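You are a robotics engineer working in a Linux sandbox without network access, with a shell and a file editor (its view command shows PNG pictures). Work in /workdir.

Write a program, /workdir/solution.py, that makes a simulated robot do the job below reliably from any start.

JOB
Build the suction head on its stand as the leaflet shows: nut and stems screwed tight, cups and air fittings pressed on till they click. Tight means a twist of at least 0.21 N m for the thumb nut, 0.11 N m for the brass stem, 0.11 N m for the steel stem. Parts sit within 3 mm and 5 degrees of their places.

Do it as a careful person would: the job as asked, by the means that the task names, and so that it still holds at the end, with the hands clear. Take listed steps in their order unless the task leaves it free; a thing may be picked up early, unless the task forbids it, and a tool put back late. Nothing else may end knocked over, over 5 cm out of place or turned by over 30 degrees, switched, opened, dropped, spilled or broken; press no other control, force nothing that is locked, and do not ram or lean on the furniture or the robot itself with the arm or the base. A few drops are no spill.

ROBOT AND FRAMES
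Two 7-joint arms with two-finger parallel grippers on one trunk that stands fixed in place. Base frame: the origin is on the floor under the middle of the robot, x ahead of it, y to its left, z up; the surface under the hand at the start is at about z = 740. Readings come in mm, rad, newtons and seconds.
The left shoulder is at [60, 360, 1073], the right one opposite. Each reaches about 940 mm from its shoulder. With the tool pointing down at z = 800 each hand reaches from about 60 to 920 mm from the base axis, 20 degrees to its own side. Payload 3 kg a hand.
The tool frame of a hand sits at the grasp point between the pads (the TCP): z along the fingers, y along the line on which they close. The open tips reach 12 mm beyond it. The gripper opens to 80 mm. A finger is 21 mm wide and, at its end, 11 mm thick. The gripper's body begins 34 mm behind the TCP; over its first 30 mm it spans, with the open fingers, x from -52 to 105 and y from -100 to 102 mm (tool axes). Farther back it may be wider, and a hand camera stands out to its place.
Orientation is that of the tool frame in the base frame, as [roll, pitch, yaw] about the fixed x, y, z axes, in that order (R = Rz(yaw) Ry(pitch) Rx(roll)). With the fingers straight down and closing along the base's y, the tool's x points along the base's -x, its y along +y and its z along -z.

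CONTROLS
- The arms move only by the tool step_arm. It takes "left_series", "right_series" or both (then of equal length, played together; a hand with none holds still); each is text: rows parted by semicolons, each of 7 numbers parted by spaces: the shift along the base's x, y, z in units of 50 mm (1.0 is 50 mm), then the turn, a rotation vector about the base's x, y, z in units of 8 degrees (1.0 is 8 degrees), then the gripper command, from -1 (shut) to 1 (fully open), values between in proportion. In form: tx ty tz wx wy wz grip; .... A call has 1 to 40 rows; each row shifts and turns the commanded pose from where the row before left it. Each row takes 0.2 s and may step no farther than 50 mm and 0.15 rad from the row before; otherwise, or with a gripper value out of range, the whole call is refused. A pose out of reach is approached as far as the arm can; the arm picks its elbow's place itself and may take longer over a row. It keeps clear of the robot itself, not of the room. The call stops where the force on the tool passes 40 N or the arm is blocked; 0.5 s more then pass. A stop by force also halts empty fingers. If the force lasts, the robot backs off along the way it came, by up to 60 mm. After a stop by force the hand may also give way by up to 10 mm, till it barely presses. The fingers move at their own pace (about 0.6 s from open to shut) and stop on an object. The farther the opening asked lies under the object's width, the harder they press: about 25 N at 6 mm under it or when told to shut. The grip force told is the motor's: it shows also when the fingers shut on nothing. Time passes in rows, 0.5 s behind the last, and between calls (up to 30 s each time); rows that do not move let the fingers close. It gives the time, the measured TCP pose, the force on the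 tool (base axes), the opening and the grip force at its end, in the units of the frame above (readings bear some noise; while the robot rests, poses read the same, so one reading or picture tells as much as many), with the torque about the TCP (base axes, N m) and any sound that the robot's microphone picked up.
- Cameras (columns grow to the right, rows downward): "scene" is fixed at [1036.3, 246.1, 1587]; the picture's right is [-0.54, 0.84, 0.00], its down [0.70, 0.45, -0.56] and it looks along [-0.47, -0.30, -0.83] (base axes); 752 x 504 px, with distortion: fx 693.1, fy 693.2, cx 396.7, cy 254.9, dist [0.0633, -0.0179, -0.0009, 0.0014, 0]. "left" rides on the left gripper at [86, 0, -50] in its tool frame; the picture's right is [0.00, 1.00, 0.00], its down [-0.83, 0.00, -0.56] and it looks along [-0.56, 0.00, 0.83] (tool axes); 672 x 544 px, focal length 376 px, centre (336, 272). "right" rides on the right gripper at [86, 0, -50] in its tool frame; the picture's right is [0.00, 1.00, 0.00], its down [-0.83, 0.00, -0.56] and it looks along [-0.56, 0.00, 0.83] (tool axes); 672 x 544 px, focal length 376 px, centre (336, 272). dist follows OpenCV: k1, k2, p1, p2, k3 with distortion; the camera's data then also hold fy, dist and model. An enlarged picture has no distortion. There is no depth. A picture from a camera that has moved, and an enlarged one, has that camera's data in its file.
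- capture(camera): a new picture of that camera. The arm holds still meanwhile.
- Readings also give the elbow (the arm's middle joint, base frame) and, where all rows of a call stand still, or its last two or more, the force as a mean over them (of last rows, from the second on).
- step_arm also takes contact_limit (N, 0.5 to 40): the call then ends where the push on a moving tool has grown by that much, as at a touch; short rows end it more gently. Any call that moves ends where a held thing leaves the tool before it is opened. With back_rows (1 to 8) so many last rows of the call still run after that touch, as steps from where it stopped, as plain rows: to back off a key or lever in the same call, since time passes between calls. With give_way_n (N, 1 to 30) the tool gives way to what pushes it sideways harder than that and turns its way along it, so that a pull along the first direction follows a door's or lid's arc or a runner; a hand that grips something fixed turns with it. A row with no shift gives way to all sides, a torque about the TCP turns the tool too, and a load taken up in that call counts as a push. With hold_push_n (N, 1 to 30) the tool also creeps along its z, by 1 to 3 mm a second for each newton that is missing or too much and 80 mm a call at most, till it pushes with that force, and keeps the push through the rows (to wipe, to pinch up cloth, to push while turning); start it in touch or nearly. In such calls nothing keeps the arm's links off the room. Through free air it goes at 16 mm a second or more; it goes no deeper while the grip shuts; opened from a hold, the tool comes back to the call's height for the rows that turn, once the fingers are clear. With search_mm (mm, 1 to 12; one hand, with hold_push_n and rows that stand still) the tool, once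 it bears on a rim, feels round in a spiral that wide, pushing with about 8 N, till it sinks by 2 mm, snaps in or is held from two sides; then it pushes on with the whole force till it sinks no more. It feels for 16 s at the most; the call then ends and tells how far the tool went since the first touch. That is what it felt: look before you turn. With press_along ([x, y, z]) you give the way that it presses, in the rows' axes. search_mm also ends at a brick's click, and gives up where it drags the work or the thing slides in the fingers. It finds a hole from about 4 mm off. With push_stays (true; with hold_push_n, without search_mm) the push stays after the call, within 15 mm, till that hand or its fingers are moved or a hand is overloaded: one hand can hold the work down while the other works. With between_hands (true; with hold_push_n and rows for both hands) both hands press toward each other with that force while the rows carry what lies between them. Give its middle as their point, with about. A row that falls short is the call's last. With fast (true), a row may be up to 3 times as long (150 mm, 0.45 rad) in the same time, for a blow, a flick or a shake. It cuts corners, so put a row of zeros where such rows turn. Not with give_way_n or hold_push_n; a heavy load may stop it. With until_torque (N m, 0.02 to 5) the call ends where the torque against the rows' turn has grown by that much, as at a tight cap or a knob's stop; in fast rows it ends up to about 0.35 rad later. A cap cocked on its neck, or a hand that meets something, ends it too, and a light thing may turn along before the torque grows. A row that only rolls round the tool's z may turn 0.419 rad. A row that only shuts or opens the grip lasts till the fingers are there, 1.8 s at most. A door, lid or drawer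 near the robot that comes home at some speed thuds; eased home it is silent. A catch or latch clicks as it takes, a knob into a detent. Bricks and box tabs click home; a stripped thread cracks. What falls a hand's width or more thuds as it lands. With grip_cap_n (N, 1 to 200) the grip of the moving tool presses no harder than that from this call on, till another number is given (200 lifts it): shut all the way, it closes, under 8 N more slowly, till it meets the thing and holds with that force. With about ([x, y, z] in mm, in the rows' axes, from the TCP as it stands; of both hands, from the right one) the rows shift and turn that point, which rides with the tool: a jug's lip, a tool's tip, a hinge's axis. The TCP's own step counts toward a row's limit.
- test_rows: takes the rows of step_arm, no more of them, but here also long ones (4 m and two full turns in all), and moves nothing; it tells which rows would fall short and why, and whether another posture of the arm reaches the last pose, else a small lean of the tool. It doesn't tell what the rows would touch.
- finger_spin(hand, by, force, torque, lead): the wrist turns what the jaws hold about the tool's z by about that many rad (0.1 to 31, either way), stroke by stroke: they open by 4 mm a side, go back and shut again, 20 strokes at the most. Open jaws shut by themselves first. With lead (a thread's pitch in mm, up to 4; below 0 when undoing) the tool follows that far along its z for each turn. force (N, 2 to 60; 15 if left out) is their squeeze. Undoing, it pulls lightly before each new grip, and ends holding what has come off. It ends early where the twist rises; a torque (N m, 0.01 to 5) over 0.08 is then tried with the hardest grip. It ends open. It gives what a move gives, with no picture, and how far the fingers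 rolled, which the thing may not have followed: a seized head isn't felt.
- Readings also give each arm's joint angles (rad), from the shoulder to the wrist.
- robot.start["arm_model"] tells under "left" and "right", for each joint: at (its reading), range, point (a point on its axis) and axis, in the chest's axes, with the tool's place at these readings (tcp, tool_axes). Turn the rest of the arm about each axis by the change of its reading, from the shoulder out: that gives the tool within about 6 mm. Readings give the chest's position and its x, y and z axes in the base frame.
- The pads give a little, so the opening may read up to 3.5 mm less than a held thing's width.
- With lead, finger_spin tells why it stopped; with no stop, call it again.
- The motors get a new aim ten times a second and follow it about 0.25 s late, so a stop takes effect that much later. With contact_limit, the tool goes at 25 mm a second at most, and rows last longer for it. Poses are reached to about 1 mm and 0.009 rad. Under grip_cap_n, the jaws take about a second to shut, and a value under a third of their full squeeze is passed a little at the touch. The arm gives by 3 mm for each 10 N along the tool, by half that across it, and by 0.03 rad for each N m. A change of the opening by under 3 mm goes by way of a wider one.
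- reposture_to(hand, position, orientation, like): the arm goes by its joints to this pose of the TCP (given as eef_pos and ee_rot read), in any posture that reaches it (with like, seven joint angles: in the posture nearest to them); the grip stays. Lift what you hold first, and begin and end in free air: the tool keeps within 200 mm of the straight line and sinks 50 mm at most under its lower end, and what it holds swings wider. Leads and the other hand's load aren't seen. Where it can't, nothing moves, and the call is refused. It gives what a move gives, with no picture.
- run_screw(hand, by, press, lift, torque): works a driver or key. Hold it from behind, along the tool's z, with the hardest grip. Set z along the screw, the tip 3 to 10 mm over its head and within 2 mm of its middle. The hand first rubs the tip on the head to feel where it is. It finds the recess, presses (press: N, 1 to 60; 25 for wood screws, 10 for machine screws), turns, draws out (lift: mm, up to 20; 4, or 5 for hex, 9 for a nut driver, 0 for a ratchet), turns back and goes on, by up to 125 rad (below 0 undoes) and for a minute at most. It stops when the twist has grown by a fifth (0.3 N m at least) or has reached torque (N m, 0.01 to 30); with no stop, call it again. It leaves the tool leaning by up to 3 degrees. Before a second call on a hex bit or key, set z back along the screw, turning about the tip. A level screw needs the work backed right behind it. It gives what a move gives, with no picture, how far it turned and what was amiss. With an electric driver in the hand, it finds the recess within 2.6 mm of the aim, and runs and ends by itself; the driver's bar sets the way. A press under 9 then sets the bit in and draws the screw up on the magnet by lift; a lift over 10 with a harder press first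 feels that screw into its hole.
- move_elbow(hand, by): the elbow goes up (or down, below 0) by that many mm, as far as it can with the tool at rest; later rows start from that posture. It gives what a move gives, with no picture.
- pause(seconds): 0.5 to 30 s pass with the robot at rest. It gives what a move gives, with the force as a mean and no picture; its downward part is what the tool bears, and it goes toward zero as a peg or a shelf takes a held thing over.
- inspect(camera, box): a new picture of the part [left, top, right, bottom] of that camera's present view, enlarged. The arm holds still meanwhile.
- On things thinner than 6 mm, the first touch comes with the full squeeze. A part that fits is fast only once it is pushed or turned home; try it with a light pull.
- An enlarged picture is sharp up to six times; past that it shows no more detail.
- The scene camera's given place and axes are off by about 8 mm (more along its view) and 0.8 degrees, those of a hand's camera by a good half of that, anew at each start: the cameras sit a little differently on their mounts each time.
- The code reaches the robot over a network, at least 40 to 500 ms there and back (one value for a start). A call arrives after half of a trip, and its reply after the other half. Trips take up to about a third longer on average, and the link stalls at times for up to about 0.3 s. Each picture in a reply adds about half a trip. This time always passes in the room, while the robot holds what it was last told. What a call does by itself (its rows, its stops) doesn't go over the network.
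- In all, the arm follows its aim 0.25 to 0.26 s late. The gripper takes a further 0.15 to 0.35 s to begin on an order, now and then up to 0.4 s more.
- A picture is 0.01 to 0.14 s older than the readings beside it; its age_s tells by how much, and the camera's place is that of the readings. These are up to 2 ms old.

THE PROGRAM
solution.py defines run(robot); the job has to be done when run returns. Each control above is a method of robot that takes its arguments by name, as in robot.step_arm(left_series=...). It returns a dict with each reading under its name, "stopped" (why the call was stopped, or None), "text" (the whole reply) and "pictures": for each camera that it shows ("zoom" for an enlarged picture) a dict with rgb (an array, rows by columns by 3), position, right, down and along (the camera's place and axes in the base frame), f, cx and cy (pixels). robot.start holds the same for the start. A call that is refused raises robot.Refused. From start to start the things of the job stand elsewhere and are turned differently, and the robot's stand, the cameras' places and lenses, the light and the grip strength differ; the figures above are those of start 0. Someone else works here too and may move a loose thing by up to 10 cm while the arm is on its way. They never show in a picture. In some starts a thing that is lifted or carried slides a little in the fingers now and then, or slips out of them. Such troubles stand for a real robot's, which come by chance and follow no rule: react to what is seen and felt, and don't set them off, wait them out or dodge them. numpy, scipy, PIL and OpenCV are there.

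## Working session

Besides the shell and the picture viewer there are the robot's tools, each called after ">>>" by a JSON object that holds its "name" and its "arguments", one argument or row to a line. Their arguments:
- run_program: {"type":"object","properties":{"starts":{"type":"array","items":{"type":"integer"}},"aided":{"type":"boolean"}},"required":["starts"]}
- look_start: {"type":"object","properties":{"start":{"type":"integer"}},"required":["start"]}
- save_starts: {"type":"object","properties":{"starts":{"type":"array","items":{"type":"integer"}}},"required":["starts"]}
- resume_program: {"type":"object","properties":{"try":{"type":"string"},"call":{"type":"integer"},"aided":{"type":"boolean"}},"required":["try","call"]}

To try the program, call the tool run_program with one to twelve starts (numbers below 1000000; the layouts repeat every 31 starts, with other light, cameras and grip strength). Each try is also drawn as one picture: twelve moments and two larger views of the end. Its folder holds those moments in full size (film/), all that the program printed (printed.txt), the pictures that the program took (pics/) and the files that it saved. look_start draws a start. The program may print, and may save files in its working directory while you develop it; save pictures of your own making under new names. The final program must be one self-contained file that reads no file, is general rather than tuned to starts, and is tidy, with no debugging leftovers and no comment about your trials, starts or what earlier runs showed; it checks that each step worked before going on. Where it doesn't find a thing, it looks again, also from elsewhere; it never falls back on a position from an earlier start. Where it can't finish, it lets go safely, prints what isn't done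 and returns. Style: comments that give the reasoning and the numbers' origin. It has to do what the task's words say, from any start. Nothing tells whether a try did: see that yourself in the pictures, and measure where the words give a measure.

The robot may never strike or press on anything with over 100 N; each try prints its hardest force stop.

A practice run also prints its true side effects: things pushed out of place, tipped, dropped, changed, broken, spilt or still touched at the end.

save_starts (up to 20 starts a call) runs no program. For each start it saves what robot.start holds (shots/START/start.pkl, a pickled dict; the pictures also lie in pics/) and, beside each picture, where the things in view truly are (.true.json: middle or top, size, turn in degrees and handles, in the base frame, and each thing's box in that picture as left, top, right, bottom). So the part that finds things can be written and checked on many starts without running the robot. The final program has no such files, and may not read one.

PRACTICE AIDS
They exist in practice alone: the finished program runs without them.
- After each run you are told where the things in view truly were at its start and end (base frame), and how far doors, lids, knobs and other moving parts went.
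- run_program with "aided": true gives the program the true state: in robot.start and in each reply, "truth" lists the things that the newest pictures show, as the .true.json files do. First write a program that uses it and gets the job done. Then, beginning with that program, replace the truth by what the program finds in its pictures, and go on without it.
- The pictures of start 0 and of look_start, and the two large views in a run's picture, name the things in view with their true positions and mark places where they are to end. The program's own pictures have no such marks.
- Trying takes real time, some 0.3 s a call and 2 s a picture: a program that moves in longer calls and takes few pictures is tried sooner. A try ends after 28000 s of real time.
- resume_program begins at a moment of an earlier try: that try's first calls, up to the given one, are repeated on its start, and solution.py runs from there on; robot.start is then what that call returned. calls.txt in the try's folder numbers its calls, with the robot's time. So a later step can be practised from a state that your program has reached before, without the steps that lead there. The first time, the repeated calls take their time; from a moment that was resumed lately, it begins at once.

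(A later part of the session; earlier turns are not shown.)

```bash
cd /workdir; cat src/60_grips.py
```

```text
# ---------------------------------------------------------------------------
# Choosing a grip that is free both where the part is and where it is to go.
# ---------------------------------------------------------------------------

HOVER = 50.0  # so far above a grip the camera has the part near the middle of its picture


class Grip:
    """The tool's pose on a part that has spin 0, and the width between the pads."""

    def __init__(self, local, width, cost, along=0.0, thin=False):
        self.local, self.width, self.cost, self.along, self.thin = local, width, cost, along, thin
        self.endwise = abs(local.R[2, 1]) > 0.5

    def tool(self, pose, spin):
        return pose @ upright([self.along, 0, 0], spin) @ self.local

    def suits(self, part):
        """The pads meet the part before anything else of the hand does, and cover enough of it."""
        points = self.tool(Pose(), np.pi / 2 * (part.shape is FLANGE)).into(part.shape.cloud)
        touching = np.abs(np.abs(points[:, 1]) - self.width / 2) < 1.0
        held = points[touching & under_pads(points, 2.5), 1]
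        return held.min(initial=0) < 0 < held.max(initial=0) and Hand(self.width + 4).gap(Pose(), points, 5) > 1


def under_pads(points, margin):
    return (np.abs(points[:, 0]) < 10.5 - margin) & (points[:, 2] > -5.5 + margin) & (points[:, 2] < 12 - margin)


def band_grip(band, pitch, offset, cost):
    """The pads on one of a part's bands, the hand tipped about the closing line and set off to one side."""
    along, lowest, width = band
    tool, heights = Pose([offset, 0, 0], pitched(0, pitch)), np.arange(-20, 20, 0.1)
    tool = tool.raised(lowest - heights[under_pads(tool.into(heights[:, None] * UP), 0)].min(initial=20))
    if abs(pitch) < 1.2:
        # A tipped finger's corner must stay above what the part stands on.
        tool = tool.raised(max(0.0, 1.3 - Hand(0).lowest(tool, fingers_only=True)))
    return Grip(tool, width, cost, along, 0 < lowest < 2)


@functools.lru_cache(None)
def band_grips(part, pitches, offsets=(0, 3, -3, 6, -6, 8, -8, 9.5, -9.5, 11, -11)):
    """Cheapest first. Tipped with the camera's side up, the hand has more room and a steeper view than the other way."""
    grips = [band_grip(band, pitch, offset, 0.5 * rank + 2.5 * abs(pitch) + 0.3 * (pitch < 0) + 0.12 * abs(offset))
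             for (rank, band), pitch, offset in itertools.product(enumerate(part.bands), pitches, offsets)
             if (band[1] < 0) == (abs(pitch) > np.pi / 2)]
    return sorted((grip for grip in grips if grip.suits(part)), key=lambda grip: grip.cost)


@functools.lru_cache(None)
def end_grips(part):
    """A lying part between its two ends, for where there is no room beside it."""
    height = part.shape.cloud[:, 2].max()
    grips = [Grip(Pose([above, aside, height / 2], [[0, 0, -1], [-side, 0, 0], [0, side, 0]]), height, 3 + 0.12 * (above + abs(aside)))
             for above, aside, side in itertools.product((0, 3, 5, 7, 9), (0, 4, -4, 8, -8), (1, -1))]
    return sorted((grip for grip in grips if grip.suits(part)), key=lambda grip: grip.cost)


def mounting_grips(part):
    """What is screwed on has to lie along the tool's z. Between the cups only a hand tipped far over has room."""
    if part.twist:
        return band_grips(part, (0,), (0,))
    return band_grips(part, (0, 0.15, -0.15, 0.3, -0.3, 0.45) + (0.85, 0.95, 1.05) * (part.shape is FITTING))


def moving_grips(part):
    """To set a lying part up, the hand is tipped one way as it takes it and the other way as it sets it down."""
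    if part.pose.tilt < 0.5:
        return band_grips(part, (0, 0.15, -0.15, 0.3, -0.3, 0.45, -0.45, 0.6, 0.75, 0.9))
    grips = band_grips(part, tuple(side * pitch for pitch in np.arange(0.3, 2.9, 0.05) for side in (1, -1)))
    return grips + end_grips(part) if part.pose.lying else grips


# The hand at one end of a plan: turned by spin about the part's axis, and opened so far. The way is the shift
# from there to free air: it goes up, and then perhaps out to the side.
Stance = collections.namedtuple("Stance", "cost spin opening way")


class Plan:
    """Which arm takes a part with which grip, and how it stands at the part and at the goal."""

    def __init__(self, arm, grip, take, leave, goal, skew=0.0):
        self.arm, self.grip, self.take, self.leave, self.goal, self.skew = arm, grip, take, leave, goal, skew
        self.cost = grip.cost + take.cost + leave.cost

    def turned(self, pose):
        """The part's pose at a goal: it is turned about its axis by what the two stances differ."""
        return pose @ upright([0, 0, 0], self.leave.spin - self.take.spin)


def shifts_along(way):
    """The gap to what a part stands on is left aside by counting from 4 mm up."""
    up, out = way * UP, way * [1, 1, 0]
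    return [UP * height for height in (4, 15, 28) if height < way[2]] \
        + [up + out * share for share in ((0, 0.15, 0.3, 0.6, 1) if out.any() else (0,))]


class Planner:
    SPINS = np.arange(24) * np.pi / 12

    def __init__(self, bench, part, things=None):
        self.bench, self.part = bench, part
        self.things = [thing for thing in things or bench.things() if thing is not part]
        # The same questions come up again and again.
        self.space, self.room, self.best_stance = map(functools.lru_cache(None), (self.space, self.room, self.best_stance))
        # Where there is no room to grip a lying rod square, the fingers may turn it as they shut. A disc would turn away.
        skews = (0.3, -0.3, 0.5, -0.5) if part.pose.lying and part.shape in (BRASS_STEM, STEEL_STEM, FITTING) else ()
        self.skews = {part.pose: 0.0} | {part.skewed(skew): skew for skew in skews}

    def spins(self, grip, pose):
        """The tool arm is gripped across; a part that doesn't stand is gripped with the closing line level."""
        if self.part.shape is ARM:
            return [0.0, np.pi]
        if abs(np.sin(pose.tilt)) < 0.25:
            return [] if grip.endwise else self.SPINS
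        return bearing(pose.R[2]) + np.array([0, 0.3, -0.3, 0.6, -0.6] if grip.endwise else [0, np.pi])

    def space(self, arm, pose):
        return Space(self.bench, arm, self.things, pose.p)

    def ways(self, tool):
        """With their prices: straight up; or, for a hand tipped by over 45 degrees, just off the seat and then back."""
        yield 0.0, UP * max(HOVER, self.part.entry + 15)
        if tool.axis[2] > -0.7:
            yield 1.0, UP * (self.part.entry + 4) - 70 * unit(tool.axis * [1, 1, 0])

    def room(self, grip, pose, spin):
        """The stance with the most room for the hand and the part on their way; None where there is none."""
        space, tool, skew, found = self.space(self.bench.working, pose), grip.tool(pose, spin), self.skews.get(pose), []
        cloud = self.part.cloud if skew else pose.out(self.part.shape.cloud)
        for play, price in ((14, 0.6), (22, 0.3), (32, 0)) if skew else ((4, 1.5), (7, 0.6), (14, 0)):
            opening = min(grip.width + play, 80)
            if space.hand_gap(tool, opening, 2) < 1.0:
                break
            for toll, way in self.ways(tool):
                shifts = shifts_along(way)
                gap = min(space.hand_gap(tool.shifted(shift), opening, 6) for shift in shifts)
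                own = min(Hand(opening).gap(tool.shifted(shift), cloud, 3.5) for shift in [0 * UP] + shifts[:3])
                if gap > 1.2 and own > 1.5 and all(Thing(self.part.shape, pose.shifted(shift)).gap(space.cloud) > -1
                                                   for shift in shifts if shift[2] > self.part.entry + 3):
                    found.append(Stance(price + toll + 0.4 * max(0, 5 - min(gap, own + 2)), spin, opening, way))
                    break
        return min(found, key=lambda stance: stance.cost, default=None)

    def best_stance(self, arm, grip, pose, spins=None):
        """The best way for this arm to have the part there, at one of the spins or at any; None if there is none."""
        choices, best = [], None
        for spin in spins or self.spins(grip, pose):
            tool = grip.tool(pose, spin)
            if tool.axis[2] < -0.3 and arm.joints.may_reach(tool) and not self.bench.has_failed(tool):
                # The middle of the wrist's range lies 0.78 rad to the inside of the arm's direction.
                aside = wrap(yaw_and_lean(tool.R)[0] - bearing(tool.p - arm.joints.shoulder) + 0.78 * arm.side)
                choices.append((0.06 * aside ** 2 + 0.5 * (1 + tool.axis[2]), spin, tool))
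        for cost, spin, tool in sorted(choices, key=lambda choice: choice[0]):
            space = self.space(arm, pose)
            stance = None if best and cost >= best.cost - 0.05 else self.room(grip, pose, spin)
            if stance and (not best or cost + stance.cost < best.cost) \
                    and space.reaches(tool) and space.reaches(tool.shifted(stance.way).raised(30)):
                best = stance._replace(cost=cost + stance.cost)
        return best

    def clears_table(self, grip, pose):
        """A quick first test, which holds for any place on the table."""
        tools = (grip.tool(pose, spin) for spin in self.spins(grip, pose)[:5])
        return any(tool.axis[2] < -0.3 and Hand(grip.width + 4).lowest(tool) > self.bench.table + 1 for tool in tools)

    def can_hold(self, grips, pose, dearest=np.inf):
        stances = (self.best_stance(arm, grip, pose) for grip in grips for arm in self.bench.arms)
        return any(stance and stance.cost < dearest for stance in stances)

    def leave(self, arm, grip, spin, goals, dearest=np.inf):
        """The cheapest of the goals for a part held like that, as (stance, goal); None if there is none."""
        best = None
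        for cost, goal in goals:
            if cost < dearest - 0.2:
                # With holes to line up, the turn at the goal follows from the turn at the start.
                keyed = self.part.period and goal.tilt < 0.01
                stance = self.best_stance(arm, grip, goal, tuple(spin + np.arange(0, 6.2, self.part.period)) if keyed else None)
                if stance and cost + stance.cost < dearest:
                    dearest = cost + stance.cost
                    best = (stance._replace(cost=dearest), goal)
        return best

    def plan(self, grips, goals):
        """The cheapest plan to bring the part to one of the goals, given as (cost, pose); None if there is none."""
        grips = [grip for grip in grips if goals and self.clears_table(grip, self.part.pose) and self.clears_table(grip, goals[0][1])]
        for start, skew in self.skews.items() if grips else ():
            free = not skew or Thing(self.part.shape, start.raised(3)).gap(self.space(self.bench.working, start).cloud) > 0
            plan = self.plan_from(start, grips, goals) if free else None
            if plan:
                return plan
        return None

    def plan_from(self, start, grips, goals):
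        best, least = None, min(cost for cost, _ in goals)
        for grip, arm in itertools.product(grips, self.bench.arms):
            toll = self.bench.toll(arm)
            spare = best.cost - grip.cost - toll if best else np.inf
            # A single goal is the seat. There is least room there, so it is tried first.
            if spare < least + 0.3 or len(goals) == 1 and not self.part.period and not self.leave(arm, grip, 0, goals, spare):
                continue
            for spins in [(spin,) for spin in self.spins(grip, start)] if self.part.period else [None]:
                take = spare > least + 0.3 and self.best_stance(arm, grip, start, spins)
                leave = take and self.leave(arm, grip, take.spin, goals, spare - take.cost)
                if leave:
                    best = Plan(arm, grip, take._replace(cost=take.cost + toll), *leave, self.skews.get(start, 0.0))
                    spare = best.cost - grip.cost - toll
        return best


    # Where no grip is free, the shut fingers push the part over the mat to where one is.

    def pushed(self, point, push):
        """Where the part gets. Pushed off its middle, it turns too: its friction is spread over its whole face."""
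        points = self.part.pose.out(self.part.shape.points)
        centre, spread = points.mean(0), points[:, :2].var(0).sum()
        lever = np.cross(point - centre, unit(push))[2]
        share = spread / (spread + lever ** 2)
        return self.part.pose.turned(UP * share * length(push) * lever / spread, centre).shifted(push * share)

    def pusher(self, point, push):
        """An arm, and its pose 5 mm short of the part with the tips 3 mm over the table; None where there is no room."""
        hand, cloud = Hand(0), self.part.cloud
        for pitch, spin, arm in itertools.product((0, 0.3, -0.3, 0.6), np.arange(4) * np.pi / 2, sorted(self.bench.arms, key=self.bench.toll)):
            tool, space = Pose(point, pitched(bearing(push) + spin, pitch)), self.space(arm, self.part.pose)
            tool = tool.raised(cloud[:, 2].min() + 3 - hand.lowest(tool))
            while min(hand.gap(tool.raised(height), cloud, 6) for height in (0, 15, 30)) < 5:
                tool = tool.shifted(-unit(push))
            shifts = shifts_along(UP * HOVER) + [push * share for share in np.linspace(0, 1, 7)]
            if not self.bench.has_failed(tool) and all(space.hand_gap(tool.shifted(shift), 0, 3) > 2 for shift in shifts) \
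                    and all(space.reaches(tool.shifted(shift)) for shift in (0 * UP, push, UP * 80)):
                return arm, tool
        return None

    def shove(self):
        """The shortest push after which the part can be gripped, as (arm, tool, push, goal); None if there is none."""
        part, cloud = self.part, self.space(self.bench.working, self.part.pose).cloud
        centre, gap = part.pose.out(part.shape.points.mean(0)), min(5, part.gap(cloud) - 0.5)
        lines = [(centre, level(angle)) for angle in self.SPINS]
        if part.shape is ARM:
            lines = [(centre + part.pose.R[:, 0] * along, part.pose.R[:, 1] * side) for along in (0, -30, -55, 30, 60) for side in (1, -1)]
        for distance, (point, way) in itertools.product((30, 45, 60, 80), lines):
            poses = [self.pushed(point, way * distance * share) for share in (0.2, 0.4, 0.6, 0.8, 1)]
            if all(Thing(part.shape, pose).gap(cloud) > gap for pose in poses) and self.bench.mat[Chart.cells(poses[-1].p)] > 25:
                pusher = self.pusher(point, way * (distance + 5))
                if pusher and self.can_hold(moving_grips(part), poses[-2], 2.5):
                    return *pusher, way * (distance + 5), poses[-1]
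        return None
```

```bash
cd /workdir; cat src/70_hands.py
```

```text
# ---------------------------------------------------------------------------
# Taking, carrying and fitting the parts.
# ---------------------------------------------------------------------------

DOWN = [0, 0, -1]


class Hands:
    """The single moves of the job, each checked by sight and by feel."""

    def __init__(self, bench):
        self.bench = bench

    # Seeing.

    def sight(self, arm, part):
        """Finds a part again, close to where it is thought to be, from where the hand is. Tells how far off that was."""
        views, others = [arm.view(part.middle, 2.2 * part.shape.radius + 20)], self.bench.near(part)
        if part.shape is ARM:
            views.append(arm.view(part.pose.p, 90))
        turning = 0.1 * bool(part.period or part.pose.tilt > 0.01)
        thing = Thing(part.shape, best_match(part.shape, [part.pose], square(6, 1.5), views, 2, others, True)[1])
        share = fit(thing, views, [3, 3, 0, 0, 0, turning], others=others)
        score = likeness(thing, NO_SHIFT, views, 1, others, True)[0]
        note("sight", part.name, thing.pose.p - part.pose.p, wrap(thing.pose.yaw - part.pose.yaw), share, score)
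        if score < 0.6 * part.sure or share < 0.5:
            part.miss()
            raise Setback(f"the {part.name} isn't where it should be")
        off, part.pose = length(thing.middle - part.middle), thing.pose
        return off

    def check_hold(self, arm):
        """Measures how far the part has slid down between the fingers. One picture tells no depth,
        so the part is kept on the plumb line on which it was taken."""
        part = arm.load
        view = arm.view(part.pose.p if part.shape is ARM else part.middle - 8 * UP, min(110, 2.2 * part.shape.radius + 35))
        pose, slides, found = view.tool @ arm.hold, np.arange(-1.5, 48, 1.5), []
        scores = likeness(Thing(part.shape, pose), -slides[:, None] * UP, [view], 2, past_fingers=True)
        for slide in {0.0, slides[scores.argmax()]}:
            thing = Thing(part.shape, pose.raised(-slide))
            share = fit(thing, [view], [0.03, 0.03, 1.5, 0, 0, 0.03 * bool(part.period)])
            score = likeness(thing, NO_SHIFT, [view], 1, past_fingers=True)[0]
            note("hold", part.name, slide, thing.pose.p - pose.p, wrap(thing.pose.yaw - pose.yaw), share, score, arm.width)
            found.append((share * score * (0.8 if slide else 1), share, thing.pose))
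        _, share, pose = max(found, key=lambda match: match[0])
        if share > 0.45:
            arm.hold = view.tool.inverse() @ pose
        if share < 0.3 or length(arm.hold.p - arm.taken.p) > 4:
            raise Setback(f"the {part.name} has slid in the fingers")

    def measure_head(self, arm, spot):
        """Finds the tool arm, or else the flange, on the stand, and with it how far the head has swung.
        Gives how far it stands off the stand's middle."""
        bench = self.bench
        guide = bench.parts[2 if bench.parts[2].done else 0]
        views, others = [arm.view(spot, 85), arm.view()], bench.near(guide) + [arm.load] * bool(arm.load)
        poses = [bench.seat(guide).turned(UP * (swing - bench.swing)) for swing in np.arange(-0.05, 0.051, 0.01)]
        thing = Thing(guide.shape, best_match(guide.shape, poses, square(1.5, 1.5), views, 1.5, others, True)[1])
        share = fit(thing, views, [1, 1, 0, 0, 0, 0.015], others=others)
        off = thing.pose.p - bench.seat(guide).p
        note("head", off, bench.swing, wrap(thing.pose.yaw - bench.stand.pose.yaw), share)
        if share < 0.45 or length(off) > 2.5:
            return np.zeros(3)
        bench.swung(wrap(thing.pose.yaw - bench.stand.pose.yaw))
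        return off

    # Going in among things, and out again.

    def approach(self, arm, tool, way, height):
        """From free air along a stance's way, to so high over the tool's pose. False if the hand met something."""
        arm.hover, above = tool.p + way, tool.raised(way[2])
        return arm.follow(line(arm.pose, above, 8) + line(above, tool.raised(height), 10), contact_limit=6)

    def withdraw(self, arm):
        """Back the way it came: up, and then out."""
        if arm.hover is not None:
            above = arm.pose.raised(max(0.0, arm.hover[2] - arm.pose.p[2]))
            if not arm.follow(line(arm.pose, above, 12) + line(above, Pose(arm.hover, above.R), 12), contact_limit=15):
                raise Setback(f"the {arm.name} hand is caught")
            arm.hover = None

    def grasp(self, part, plan):
        """False if the part turns out to stand a little elsewhere, so that the plan has to be made anew."""
        arm, bench, (_, spin, opening, way) = plan.arm, self.bench, plan.take
        bench.send(arm, plan.grip.tool(part.skewed(plan.skew), spin).shifted(way), opening)
        if self.sight(arm, part) > 2.5:
            return False
        pose = part.skewed(plan.skew)
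        tool = plan.grip.tool(pose, spin)
        if self.approach(arm, tool, way, 5):
            # On a thin part every millimetre of pad counts, so the fingertips feel for what it lies on.
            arm.move(tool.raised(-1.8 * plan.grip.thin), 2, contact_limit=3)
        if arm.pose.p[2] > tool.p[2] + 2.5:
            bench.blocked.append(tool)
            part.forget()
            raise Setback(f"the hand met something beside the {part.name}")
        # A part that doesn't stand may be caught on a slope, and the full squeeze would then shoot it away.
        for squeeze, most in ((5, 12), (200, 2.5))[part.pose.tilt < 0.01:]:
            arm.grip(0, squeeze)
            note("width", arm.width, plan.grip.width, arm.pose.p - tool.p, squeeze)
            # The pads give by up to 3.5 mm (task sheet).
            if not -4 < arm.width - plan.grip.width < most:
                part.forget()
                arm.grip(opening)
                raise Setback(f"the fingers didn't close on the {part.name} as they should")
        # Closing, the pads bring it to their middle and square to them.
        hold, pads = arm.pose.inverse() @ pose, plan.grip.tool(Pose(), spin)
        centre = hold.out(pads.p)
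        hold = hold.turned(turn_of(swing(hold.R @ pads.R[:, 1], [0, 1, 0])), centre).shifted(-centre * [0, 1, 0])
        arm.load, arm.hold, arm.taken, arm.plan, arm.origin = part, hold, hold, plan, pose
        part.examined = False
        return True

    def take(self, part, plan):
        if not self.grasp(part, plan):
            return False
        part.clicked = False
        self.withdraw(plan.arm)
        self.check_hold(plan.arm)
        return True

    def leaving(self, plan, goal):
        """The tool's pose that puts the part, as it is held now, at the goal."""
        return plan.turned(goal) @ plan.arm.hold.inverse()

    def let_go(self, arm, opening):
        arm.load = None
        arm.grip(opening)

    def put_down(self, part, plan):
        """Down till it touches the mat: that holds also if it hangs lower than was thought."""
        arm, tool = plan.arm, self.leaving(plan, plan.goal)
        self.bench.go(arm, tool.shifted(plan.leave.way))
        if self.approach(arm, tool, plan.leave.way, 5):
            arm.move(tool.raised(-4), 1.5, contact_limit=3)
        note("put down", part.name, arm.pose.p - tool.p, arm.force, bool(arm.stopped))
        self.let_go(arm, plan.leave.opening)
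        part.pose = plan.turned(plan.goal).shifted((arm.pose.p - tool.p) * [1, 1, 0])
        self.withdraw(arm)
        if plan.goal.tilt > 0.01:
            # On its side it settles and may roll, so it is looked for anew.
            part.forget()
        else:
            self.sight(arm, part)

    def shove(self, part, arm, tool, push, goal):
        self.bench.send(arm, tool.raised(HOVER), 0.0)
        if self.approach(arm, tool, UP * HOVER, 0):
            arm.move(tool.shifted(push), 4, contact_limit=8)
            note("shoved", arm.pose.p - tool.p, push, arm.force, arm.stopped)
            arm.move(arm.pose.shifted(-4 * unit(push)))
            arm.hover, part.pose = arm.pose.p + UP * HOVER, goal
        self.bench.blocked.append(tool)
        part.forget()
        self.withdraw(arm)

    # Fitting a part.

    def line_up(self, part, plan):
        """Brings the part over its seat, measures both once more, and gives the tool's pose with the part seated."""
        arm, bench, off = plan.arm, self.bench, np.zeros(3)
        bench.go(arm, self.leaving(plan, bench.seat(part)).shifted(plan.leave.way))
        if part.shape not in (FLANGE, ARM):
            off = self.measure_head(arm, bench.seat(part).p + UP * part.entry)
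        self.check_hold(arm)
        return self.leaving(plan, bench.seat(part).shifted(off))

    def enter(self, arm, part, tool):
        """Lowers the part till it bears. Where that is on a rim or a pin, it is felt round for the way in."""
        def left():
            return 0.0 if part.clicked else arm.pose.p[2] - tool.p[2]

        arm.move(arm.pose.raised(-left() - 2), 3, contact_limit=5)
        note("lower", part.name, arm.pose.p - tool.p, arm.force, bool(arm.stopped))
        for width in (3, 4, 6):
            if left() < part.driven + 1.8 or left() > part.entry + 3.5:
                break
            if part.period and left() < part.entry - 4 or part.period and width > 3:
                # Its holes have to meet two pins: under a light push it is turned to and fro.
                hub = part.pose.p
                arm.follow([arm.pose.turned(UP * 0.07 * np.sin(a), hub) for a in np.arange(1, 17) * np.pi / 8],
                           hold_push_n=4, press_along=DOWN, give_way_n=4)
                note("wiggle", arm.pose.p - tool.p, arm.force, arm.stopped)
            if left() > part.driven + 1.8:
                arm.rest(5, hold_push_n=8, search_mm=width, press_along=DOWN)
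                note("search", arm.pose.p - tool.p, arm.force, arm.stopped)
        if left() > part.driven + 1.8:
            raise Setback(f"the {part.name} doesn't go in")

    def screw(self, arm, part, tool):
        """Spins it down till the twist rises, then tries it with the hardest grip for half as much again as is asked."""
        arm.load, wide = None, arm.width + 14
        for _ in range(6):
            # M8 has a pitch of 1.25 mm.
            arm.call("finger_spin", hand=arm.name, by=31, force=20, torque=1.5 * part.twist, lead=1.25)
            arm.order = arm.width
            note("spin", arm.pose.p - tool.p, arm.width, arm.text[arm.text.find("fingers rolled"):].replace("\n", " "))
            if "nothing" in (arm.stopped or ""):
                break
            if arm.stopped or arm.pose.p[2] < tool.p[2]:
                start = arm.pose
                arm.grip(0)
                before = arm.moment[2]
                arm.follow([arm.pose.turned(-UP * 0.03 * row) for row in range(1, 17)], until_torque=1.5 * part.twist)
                note("twist", before, arm.moment[2], arm.width, wrap(arm.pose.yaw - start.yaw), arm.stopped)
                tight = "torque" in (arm.stopped or "")
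                arm.grip(wide)
                arm.move(Pose(arm.pose.p, start.R))
                if tight:
                    return
        part.forget()
        arm.grip(wide)
        raise Setback(f"the {part.name} doesn't get tight")

    def press(self, arm, part, tool):
        """Harder and harder till it clicks. If no click is heard, a pull too light to lift the head tells."""
        for push in (12, 20, 30):
            if not part.clicked:
                arm.rest(5, hold_push_n=push, press_along=DOWN)
                note("press", push, arm.pose.p - tool.p, arm.force, arm.width, arm.stopped, part.clicked)
        if not part.clicked:
            arm.rest(5, hold_push_n=1, press_along=DOWN)
            if arm.move(arm.pose.raised(10), 1, contact_limit=4):
                raise Setback(f"the {part.name} doesn't click")
            part.clicked = True
            arm.move(tool, 1, contact_limit=6)

    def fasten(self, part, plan, tool):
        arm, bench = plan.arm, self.bench
        self.enter(arm, part, tool)
        if part.twist:
            self.screw(arm, part, tool)
        elif part.clicks:
            self.press(arm, part, tool)
        if not part.twist:
            self.let_go(arm, plan.leave.opening)
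        part.pose, part.done = bench.seat(part), True
        self.withdraw(arm)
        if not part.clicks:
            self.measure_head(arm, part.pose.p + UP * part.entry)
            self.sight(arm, part)
            part.pose = bench.seat(part)

    def mount(self, part, plan):
        arm, tool = plan.arm, self.line_up(part, plan)
        checkpoint(self, "over " + part.name)
        if self.approach(arm, tool, plan.leave.way, part.entry + 3):
            arm.settle(tool, 0.4)
        elif length((arm.pose.p - tool.p)[:2]) > 4:
            self.bench.blocked.append(tool)
            raise Setback(f"the hand met something beside the {part.name}'s seat")
        self.fasten(part, plan, tool)

    def centre(self, plan):
        """Shuts the fingers round the outer cup where that should be, which swings the head there."""
        arm, cup, (_, spin, opening, way) = plan.arm, self.bench.parts[8], plan.take
        self.bench.send(arm, plan.grip.tool(cup.pose, spin).shifted(way), opening)
        self.measure_head(arm, cup.pose.p - 50 * UP)
        if abs(self.bench.swing) < 0.007:
            return True
        tool = plan.grip.tool(self.bench.stand.pose @ cup.seat, spin)
        if self.approach(arm, tool, way, 0):
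            arm.settle(tool, 0.3)
            arm.grip(0)
            note("centred", arm.pose.p - tool.p, arm.force, arm.width)
            arm.grip(opening)
        self.withdraw(arm)
        return False
```

```bash
cd /workdir; cat src/80_job.py; cat dev/harness.py dev/x6.py dev/off.py dev/util.py dev/sb.sh dev/lg.sh dev/tx.sh dev/pics.py dev/ed.py dev/r.sh dev/par.sh
```

```text
# ---------------------------------------------------------------------------
# The job: what to do next, and what to do when a step has failed.
# ---------------------------------------------------------------------------

class Job:
    SETBACKS = 12  # for each part
    STEPS = 40

    def __init__(self, robot):
        self.bench = Bench(robot)
        self.hands = Hands(self.bench)

    def in_the_way(self, part):
        """A loose part that has to go first: it lies on this one or at its seat, or could not be reached afterward."""
        bench = self.bench
        seated = Thing(part.shape, bench.seat(part))
        zone = footprint([seated], 6)
        for other in bench.loose():
            if other is part:
                continue
            on_it = other.gap(part.cloud) < 2.5 and other.middle[2] > part.cloud[:, 2].min() + 4
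            if on_it or zone[Chart.cells(other.cloud)].any():
                return other
            now, then = (Planner(bench, other, bench.fixed() + more) for more in ([], [seated]))
            if not then.can_hold(moving_grips(other), other.pose, 1.5) and now.can_hold(moving_grips(other), other.pose, 1.5):
                return other
        return None

    def hindrances(self, part, grips, goals):
        """The loose parts for which alone there is no plan, the nearest to the hand first."""
        plan = Planner(self.bench, part, self.bench.fixed()).plan(grips, goals) if self.bench.loose() != [part] else None
        if plan is None:
            return []
        hands = [(plan.grip.tool(pose, stance.spin).shifted(shift), stance.opening)
                 for pose, stance in ((part.skewed(plan.skew), plan.take), (plan.goal, plan.leave))
                 for shift in [0 * UP] + shifts_along(stance.way)]
        gaps = []
        for other in self.bench.loose():
            space = Space(self.bench, plan.arm, [other])
            gap = min(Hand(opening).gap(tool, other.cloud, 5) for tool, opening in hands)
            if other is not part and (gap < 2 or not space.reaches(hands[0][0])):
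                gaps.append((gap, other))
        return [other for _, other in sorted(gaps, key=lambda pair: pair[0])]

    def next_places(self, part):
        """Where a part may go next, as lists of goals, the best list first. A part is stood up where it can,
        and if its turn has come, then at a place from which it can be mounted. Else it is laid on its side."""
        bench = self.bench
        if part.pose.tilt < 2.1 or not len(part.topples):
            places = bench.places(part)
            if part is bench.next_part():
                planner, seat = Planner(bench, part), [(0.0, bench.seat(part))]
                yield [(cost, place) for cost, place in places if planner.plan_from(place, mounting_grips(part), seat)]
            yield places
        if part.pose.tilt > 0.5 and part.leeway > 0.25:
            yield from (bench.places(part, share * part.leeway) for share in (0.5, 1))
        if part.pose.tilt > 0.5 and len(part.topples):
            # The hand can turn it by little more than a right angle; let go a bit short, it drops on its side.
            for short in (0.0, 0.3, 0.55):
                yield bench.places(part, part.topples[0] + short) if part.pose.tilt > 2.1 or not short else []

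    def set_aside(self, part, waiting=()):
        """Puts a part on a free place in easy reach."""
        bench = self.bench
        if part.pose.tilt > 0.01 and not part.examined:
            return bench.examine(part)
        planner = Planner(bench, part)
        for goals in self.next_places(part):
            plan = planner.plan(moving_grips(part), goals)
            note("aside", part.name, len(goals), plan and (plan.arm.name, round(plan.cost, 2), plan.grip.local.axis, plan.grip.local.p, plan.goal.p, round(plan.goal.tilt, 2), plan.skew, plan.take[2:]))
            if plan:
                return self.hands.take(part, plan) and self.hands.put_down(part, plan)
            others = [other for other in self.hindrances(part, moving_grips(part), goals) if other not in waiting]
            if others:
                return self.set_aside(others[0], (*waiting, part))
        shove = None if bench.at_seat(part) else planner.shove()
        note("shove", part.name, shove and (shove[0].name, shove[1].p, shove[1].axis, shove[2]))
        if shove:
            return self.hands.shove(part, *shove)
        others = [other for other in bench.near(part) if other in bench.loose() and other not in waiting]
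        if others:
            return self.set_aside(min(others, key=lambda other: other.gap(part.cloud)), (*waiting, part))
        part.forget()
        raise Setback(f"there is no way to grip the {part.name}")

    def advance(self, part):
        """One step toward having the part in its place."""
        bench = self.bench
        for other in bench.parts:
            if other is not part and other.pose is None and other.last_place is not None:
                # A part that has just been lost may lie in the way, or on the place thought to be free.
                bench.look_round(other.last_place)
                other.last_place = None
        if part.pose is None:
            cover = [other for other in bench.loose() if other.pose.tilt > 0.01]
            return self.set_aside(cover[0]) if cover and part.last_place is None else bench.seek(part)
        if (part.twist or part.clicks) and bench.at_seat(part):
            return self.finish(part)
        other = self.in_the_way(part)
        if other or part.pose.tilt > 0.01:
            return self.set_aside(other or part)
        goals = [(0.0, bench.seat(part))]
        plan = Planner(bench, part).plan(mounting_grips(part), goals)
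        note("plan", part.name, plan and (plan.arm.name, round(plan.cost, 2), plan.grip.local.axis, plan.grip.along, plan.grip.local.p, plan.take[2:], plan.leave[2:]))
        if plan is None:
            self.set_aside((self.hindrances(part, mounting_grips(part), goals) + [part])[0])
        elif self.hands.take(part, plan):
            self.hands.mount(part, plan)

    def finish(self, part):
        """A part that is on its thread or in its hole already may be fast there; pulling it would lift the whole head."""
        seat = self.bench.seat(part)
        part.clicked &= part.pose.p[2] < seat.p[2] + 2.5
        if part.clicked:
            part.pose, part.done = seat, True
            return
        plan = Planner(self.bench, part).plan_from(seat, mounting_grips(part), [(0.0, seat)])
        if plan is None:
            raise Setback(f"there is no way to grip the {part.name} at its seat")
        if self.hands.grasp(part, plan):
            self.hands.fasten(part, plan, plan.arm.pose.raised(seat.p[2] - part.pose.p[2]))

    def recover(self):
        """Gets the hand out and empty: a part that it still holds is set down on a free place, or else where it was."""
        bench, arm = self.bench, self.bench.working
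        if arm.load and arm.load.clicked:
            self.hands.let_go(arm, arm.plan.leave.opening)
        self.hands.withdraw(arm)
        if arm.load:
            part, plan = arm.load, arm.plan
            leave = Planner(bench, part).leave(arm, plan.grip, plan.take.spin, bench.places(part, round(plan.goal.tilt, 2)))
            self.hands.put_down(part, Plan(arm, plan.grip, plan.take, *(leave or (plan.take, arm.origin))))

    def persist(self, step, done, aim):
        """Repeats a step till it is done, recovering from each setback."""
        setbacks, troubled = 0, False
        for _ in range(self.STEPS):
            try:
                if troubled:
                    self.recover()
                troubled = False
                if done():
                    return
                checkpoint(self, "step " + aim)
                step()
            except Setback as setback:
                note("SETBACK", setback)
                setbacks, troubled = setbacks + setback.weight, True
                if setbacks >= self.SETBACKS:
                    raise
        raise Setback(f"there are too many steps to {aim}")

    def centre(self):
        """The play of the pins lets the head's tip swing by about as much as is allowed, so it is left in the middle."""
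        bench, cup = self.bench, self.bench.parts[8]
        planner, across = Planner(bench, cup), (0.0, np.pi)
        for grip, arm in itertools.product(mounting_grips(cup), sorted(bench.arms, key=bench.toll)):
            stance = planner.best_stance(arm, grip, cup.pose, across)
            if stance and any(self.hands.centre(Plan(arm, grip, stance, stance, cup.pose)) for _ in range(3)):
                return
            if stance:
                break
        print(f"The head stays {np.degrees(bench.swing):.1f} degrees off the stand's line.")

    def inspect(self):
        """A last look from three sides at the parts that lie on top. Any that doesn't sit right counts as not done."""
        bench = self.bench
        views = bench.views_of(bench.stand.pose.out([105, 0, 100]), 250, 200)
        for part in bench.parts:
            if part.clicks and views:
                pose = bench.find_at_seat(part, views)
                if pose is None or length(pose.p - part.pose.p) > 3:
                    part.forget()

    def build(self):
        bench = self.bench
        views = bench.first_look()
        bench.calibrate(bench.arms[0], views)
        bench.survey(views, bench.workplace())
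        self.assemble()

    def mount_all(self):
        for part in self.bench.parts:
            self.persist(lambda: self.advance(part), lambda: part.done, f"mount the {part.name}")

    def assemble(self):
        self.mount_all()
        checkpoint(self, "end")
        self.centre()
        self.inspect()
        self.mount_all()

    def stand_back(self):
        """Whatever has happened, the hands end empty and clear."""
        for step in (self.recover, self.recover, *(functools.partial(self.bench.go_home, arm) for arm in self.bench.arms)):
            try:
                step()
            except Setback as setback:
                print(f"While standing back: {setback}.")


def run(robot):
    job = Job(robot)
    try:
        job.build()
    except Setback as setback:
        print(f"Giving up: {setback}.")
    if job.bench.stand:
        job.stand_back()
    undone = [part.name for part in job.bench.parts if not part.done]
    print("Not done: " + ", ".join(undone) if undone else "The suction head is built.")

import pickle,time,os,glob
np.set_printoptions(precision=2,suppress=True,linewidth=200)
LOG=open('log.txt','w',buffering=1)
def note(*w):
    LOG.write(f'[{Spy.calls} t={Spy.t:.0f} cpu={time.process_time():.0f}] '+' '.join(f'{x:.3f}' if isinstance(x,(float,np.floating)) else str(x) for x in w).replace('np.float64','').replace('array','')+'\n')
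class Spy:
    calls=0;t=0;truth=None
    def __init__(s,r,start=None): s.r=r;s.start=start or r.start;s.Refused=r.Refused;s.all=open('texts.txt','w',buffering=1)
    def __getattr__(s,n):
        def f(**k):
            if Spy.calls>760: raise KeyError('dev limit')
            r=getattr(s.r,n)(**k);Spy.calls+=1;Spy.t=r.get('time_s',Spy.t)
            if 'truth' in r: Spy.truth=r['truth']
            s.all.write(f'#{Spy.calls} {n} '+str({a:(b if len(str(b))<90 else str(b)[:60]+'...x%d'%(str(b).count(';')+1)) for a,b in k.items()})+'\n'+(r['text'] if 'pictures' not in r or not r['pictures'] else '')+'\n')
            for l in r['text'].split('\n'):
                if l.startswith(('sound','heard','hardest','microph')) or 'leant' in l or 'thud' in l or 'crack' in l: note('  >>',l) if l!=getattr(Spy,'last',0) else 0;Spy.last=l
            return r
        return f
def P2(p): return p and (p.p,p.R)
def P1(p): return p and Pose(*p)
def checkpoint(job,label):
    b=job.bench
    d=dict(start=b.arms[0].robot.start,calls=Spy.calls,table=b.table,swing=b.swing,fix=[P2(t.pose) for t in(b.stand,b.tray,b.leaflet)],mat=b.mat.astype('f2'),bare=np.packbits(b.bare),parts=[(P2(p.pose),p.done,p.examined,p.last_place) for p in b.parts],
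      more=[(p.clicked,p.misses) for p in b.parts],blocked=[P2(t) for t in b.blocked],amore=[(a.hover,P2(a.origin)) for a in b.arms],
      arms=[(P2(a.camera.error),a.camera.cast,a.camera.shift,a.order,a.load and b.parts.index(a.load),P2(a.hold),P2(a.taken),a.camera.known,a is b.working,P2(a.pose),a.angles,a.width,
      a.plan and ({k:(P2(v) if isinstance(v,Pose) else v) for k,v in vars(a.plan.grip).items()},tuple(a.plan.take),tuple(a.plan.leave),P2(a.plan.goal))) for a in b.arms])
    d['start']={k:({c:{x:(np.zeros(y.shape,'u1')[:,:,:0] if x=='rgb' else y) for x,y in q.items()} for c,q in v.items()} if k=='pictures' else v) for k,v in d['start'].items()}
    pickle.dump(d,open(f'state_{Spy.calls}.pkl','wb'));note('CHECKPOINT',label)
def restore(robot,path,offline=False):
    d=pickle.load(open(path,'rb'));Spy.calls=d['calls']
    job=Job(Spy(robot,d['start']));b=job.bench;b.table=d['table'];b.swing=d.get('swing',0.);b.mat=d['mat'].astype('f4');b.bare=np.unpackbits(d['bare'])[:b.mat.size].reshape(b.mat.shape)>0
    b.stand,b.tray,b.leaflet=[Thing(s,P1(p)) for s,p in zip((STAND,TRAY,LEAFLET),d['fix'])]
    for p,(q,p.done,p.examined,p.last_place) in zip(b.parts,d['parts']): p.pose=P1(q)
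    for p,(p.clicked,p.misses) in zip(b.parts,d.get('more',[])): pass
    b.blocked=[P1(t) for t in d.get('blocked',[])]
    for a,(a.hover,o) in zip(b.arms,d.get('amore',[])): a.origin=P1(o)
    for a,(e,a.camera.cast,a.camera.shift,a.order,load,hold,taken,a.camera.known,w,pose,a.angles,a.width,pl) in zip(b.arms,d['arms']):
        a.camera.error=P1(e);a.load=None if load is None else b.parts[load];a.hold=P1(hold);a.taken=P1(taken);a.pose=P1(pose)
        if pl and len(pl)==4:
            g=Grip.__new__(Grip);g.__dict__.update(pl[0]);g.local=P1(g.local);a.plan=Plan(a,g,Stance(*pl[1]),Stance(*pl[2]),P1(pl[3]))
        if w: b.working=a
    if not offline:
        r=robot.start if 'left_eef_pos' in robot.start else b.arms[0].robot.pause(seconds=.5)
        for a in b.arms: a.read(r)
    return job
real_run=run
def run(robot):
    import traceback
    try: real_run(Spy(robot))
    except Exception: note('CRASH',traceback.format_exc());print('CRASH',traceback.format_exc()[-300:])

def run(robot):
    import traceback
    job=restore(robot,'/workdir/runs/017_start3/state_364.pkl');b=job.bench;b.swung(0)
    real=job.advance
    def adv(part):
        if part is b.parts[10]: raise KeyError
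        real(part)
    job.advance=adv
    try: job.assemble()
    except Exception: note('CRASH',traceback.format_exc()[-200:])
from util import *
import os,sol
os.chdir('/tmp');exec(open('/workdir/dev/harness.py').read(),vars(sol));os.chdir('/workdir')
sol.note=lambda *w:print(*[f'{x:.3f}' if isinstance(x,(float,np.floating)) else x for x in w]);sol.checkpoint=lambda *a:None
np.set_printoptions(precision=2,suppress=True,linewidth=200)
class Rb:
    Refused=Exception
def offline(path):
    r=Rb();r.start=pickle.load(open(path,'rb'))['start'];os.chdir('/tmp');j=sol.restore(r,'/workdir/'+path,True);os.chdir('/workdir');return j
import json,glob,pickle,sys,time
from sol import *
from mont import mont
np.set_printoptions(precision=3,suppress=True,linewidth=200)
def pic(f):
    j=json.load(open(f[:-4]+'.json'));j['rgb']=cv2.imread(f)[...,::-1].copy();return j
def draw(view,things,others=(),crop=None,gamma=.7,size=None):
    im=(255*(np.clip(view.rgb,0,255)/255)**gamma).astype('u1')[...,::-1].copy()
    k=1;o=np.zeros(2)
    if crop is not None:
        c=view.pixels(crop[0]);h=crop[1]*view.scale(crop[0])/2;k=(size or 400)/(2*h);o=c-h
        im=cv2.warpAffine(im,np.array([[k,0,-o[0]*k],[0,k,-o[1]*k]]),(size or 400,)*2,flags=cv2.INTER_CUBIC)
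    for t in things:
        _,px,n=view.outline(t,[x for x in list(things)+list(others) if x is not t])
        for u in (px-o)*k: cv2.circle(im,tuple((u*8).astype(int)),8,(0,255,0),-1,cv2.LINE_AA,3)
    return im
def dims(make,x0,views,pose,freedom,cameras=(),rounds=4,reach=(1.,.6,.4,.4),sig=1.):
    """fit shape parameters"""
    x=np.array(x0,float);t=Thing(make(x),pose)
    for it in range(rounds):
        t.shape=make(x);fit(t,views,freedom,(reach[it],)*2,cameras=cameras)
        S=[make(x+np.eye(len(x))[i]*.01) for i in range(len(x))]
        J=[];G=[];W=[]
        for v in views:
            eye=t.pose.into(v.pose.p);P,T=t.shape.edges(eye);Q,px,n=v.outline(t)
            if len(Q)<6: continue
            idx=np.linalg.norm(t.pose.out(P)[None]-Q[:,None],axis=2).argmin(1)
            sc=v.scale(t.middle);off,cl=edge_offsets(v,px,n,max(2,reach[it]*sc))
            cols=[]
            for s in S:
                P2=s.edges(eye)[0]
                cols.append(((v.pixels(t.pose.out(P2[idx]))-px)*n).sum(1)/.01/sc if len(P2)==len(P) else np.zeros(len(px)))
            for i in range(3):
                cols.append(((v.pixels(Q+np.eye(3)[i]*.01)-px)*n).sum(1)/.01/sc*(freedom[i]>.01))
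            J.append(np.array(cols).T);G.append(off/sc);W.append(cl)
        J,G,W=map(np.concatenate,(J,G,W));d=np.zeros(J.shape[1])
        for k in range(6):
            w=W/(1+((G-J@d)/(reach[it]/2))**2)**2
            d=np.linalg.solve((J.T*w)@J+np.eye(len(d))*.1/sig**2,(J.T*w)@G)
        x+=d[:len(x)];t.pose=t.pose.shifted(d[len(x):])
    t.shape=make(x);print('share',fit(t,views,freedom,(.4,),cameras=cameras));return x,t
def panoramas(run,cam,n=3):
    fs=sorted(glob.glob(run+'/pics/*_zoom.png'));out=[]
    for k in range(n):
        t=[pic(f) for f in fs[4*k:4*k+4]]
        p=mosaic([t[:2],t[2:]])
        v=View(p,cam);tool=v.told@LENS.inverse();v.screens=fingers(tool,80);out.append(v)
    return out
def truths(s):
    seen={}
    for f in glob.glob(f'shots/{s%31}/pics/*.true.json'):
        for t in json.load(open(f))['things']: seen[(t['name'],tuple(t['centre']))]=t
    return list(seen.values())
#!/bin/bash
# sb.sh run n pattern: log without repeats
W=${W:-150} /workdir/dev/lg.sh $1 "${3:-SETB|aside|>>|gone|at seat|plan.*None|CRASH}" | sed -E 's/ t=[0-9]+//; s/\(\[/[/g; s/\]\)/]/g; s/ ,/,/g' | awk '{k=$0; sub(/^[^ ]* /,"",k); if(!(k in s)) print; s[k]=1}' | head -${2:-12}
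#!/bin/bash
# lg.sh run [pattern]
grep '^\[' /workdir/runs/$1/log.txt | grep -v CHECKP | grep -E "${2:-.}" | sed -E 's/ cpu=[0-9]+//; s/ +/ /g' | sed -E "s/\(([-0-9.]+)\)/\1/g" | cut -c1-${W:-170}
#!/bin/bash
# tx.sh run from to [side]
python3 - "$@" <<'P'
import sys,re
run,a,b=sys.argv[1],int(sys.argv[2]),int(sys.argv[3])
for blk in ('\n'+open(f'/workdir/runs/{run}/texts.txt').read()).split('\n#')[1:]:
    L=blk.strip().split('\n');n=int(L[0].split()[0])
    if a<=n<=b:
        side='right' if 'right' in L[0] else 'left';o='left' if side=='right' else 'right'
        print('#'+re.sub(r"'\w+_series': '([^']*)'",lambda m:'rows '+(m.group(1).split('...')[-1] if '...' in m.group(1) else m.group(1).replace('0.00000','0')),L[0]),' | '.join(l.replace(side+'_','').replace('; the commanded pose','~').split('~')[0] for l in L[1:] if not l.startswith((o+'_','chest',o+' joints',side+' joints')) and not any(k in l for k in('elbow:','joint angles','_moment:' if len(sys.argv)<5 else 'zz'))))
P
import sys,cv2,glob,numpy as np,re
def picture_of(run,call):
    t=[l for l in open(f'/workdir/runs/{run}/texts.txt') if re.match(r'#\d+ (inspect|capture)',l)]
    k=[int(l.split()[0][1:]) for l in t].index(call)
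    fs=sorted(glob.glob(f'/workdir/runs/{run}/pics/*.png'),key=lambda f:int(f.split('/')[-1].split('_')[0]))
    fs=[f for f in fs if int(f.split('/')[-1].split('_')[0])>0]
    return fs[k+len(fs)-len(t)]
if __name__=='__main__':
    ims=[];run=None
    for a in sys.argv[1:]:
        if 'start' in a: run=a;continue
        im=cv2.resize(cv2.imread(picture_of(run,int(a))),(440,356),interpolation=cv2.INTER_AREA);im=(255*(im/255)**.7).astype('u1');cv2.putText(im,a,(4,16),0,.6,(0,255,255),2);ims.append(im)
    n=min(3,len(ims));ims+=[ims[0]*0]*(-len(ims)%n)
    cv2.imwrite('/workdir/v/a.png',np.vstack([np.hstack(ims[i:i+n]) for i in range(0,len(ims),n)]))
def sub(f,a,b):
    f='/workdir/src/'+f;s=open(f).read();assert s.count(a)==1,(f,a,s.count(a));open(f,'w').write(s.replace(a,b,1))
#!/bin/bash
# r.sh script [args]: runs a dev script with a time limit
cd /workdir; OMP_NUM_THREADS=1 OPENBLAS_NUM_THREADS=1 PYTHONPATH=$PYTHONPATH:dev timeout -s INT ${T:-90} python3 -u "$@" 2>&1 | grep -v "^    \|^  File.*\(lay\|plan2\)" | tail -${N:-40} | cut -c1-${W:-200}
#!/bin/bash
# usage: par.sh script args...   (splits the args over two processes)
s=$1; shift; a=(); b=(); i=0
for x in "$@"; do if (( i++ % 2 )); then b+=("$x"); else a+=("$x"); fi; done
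T=${T:-550} N=${N:-60} dev/r.sh $s "${a[@]}" > /tmp/a.txt 2>&1 & T=${T:-550} N=${N:-60} dev/r.sh $s "${b[@]}" > /tmp/b.txt 2>&1; wait; cat /tmp/a.txt /tmp/b.txt
```

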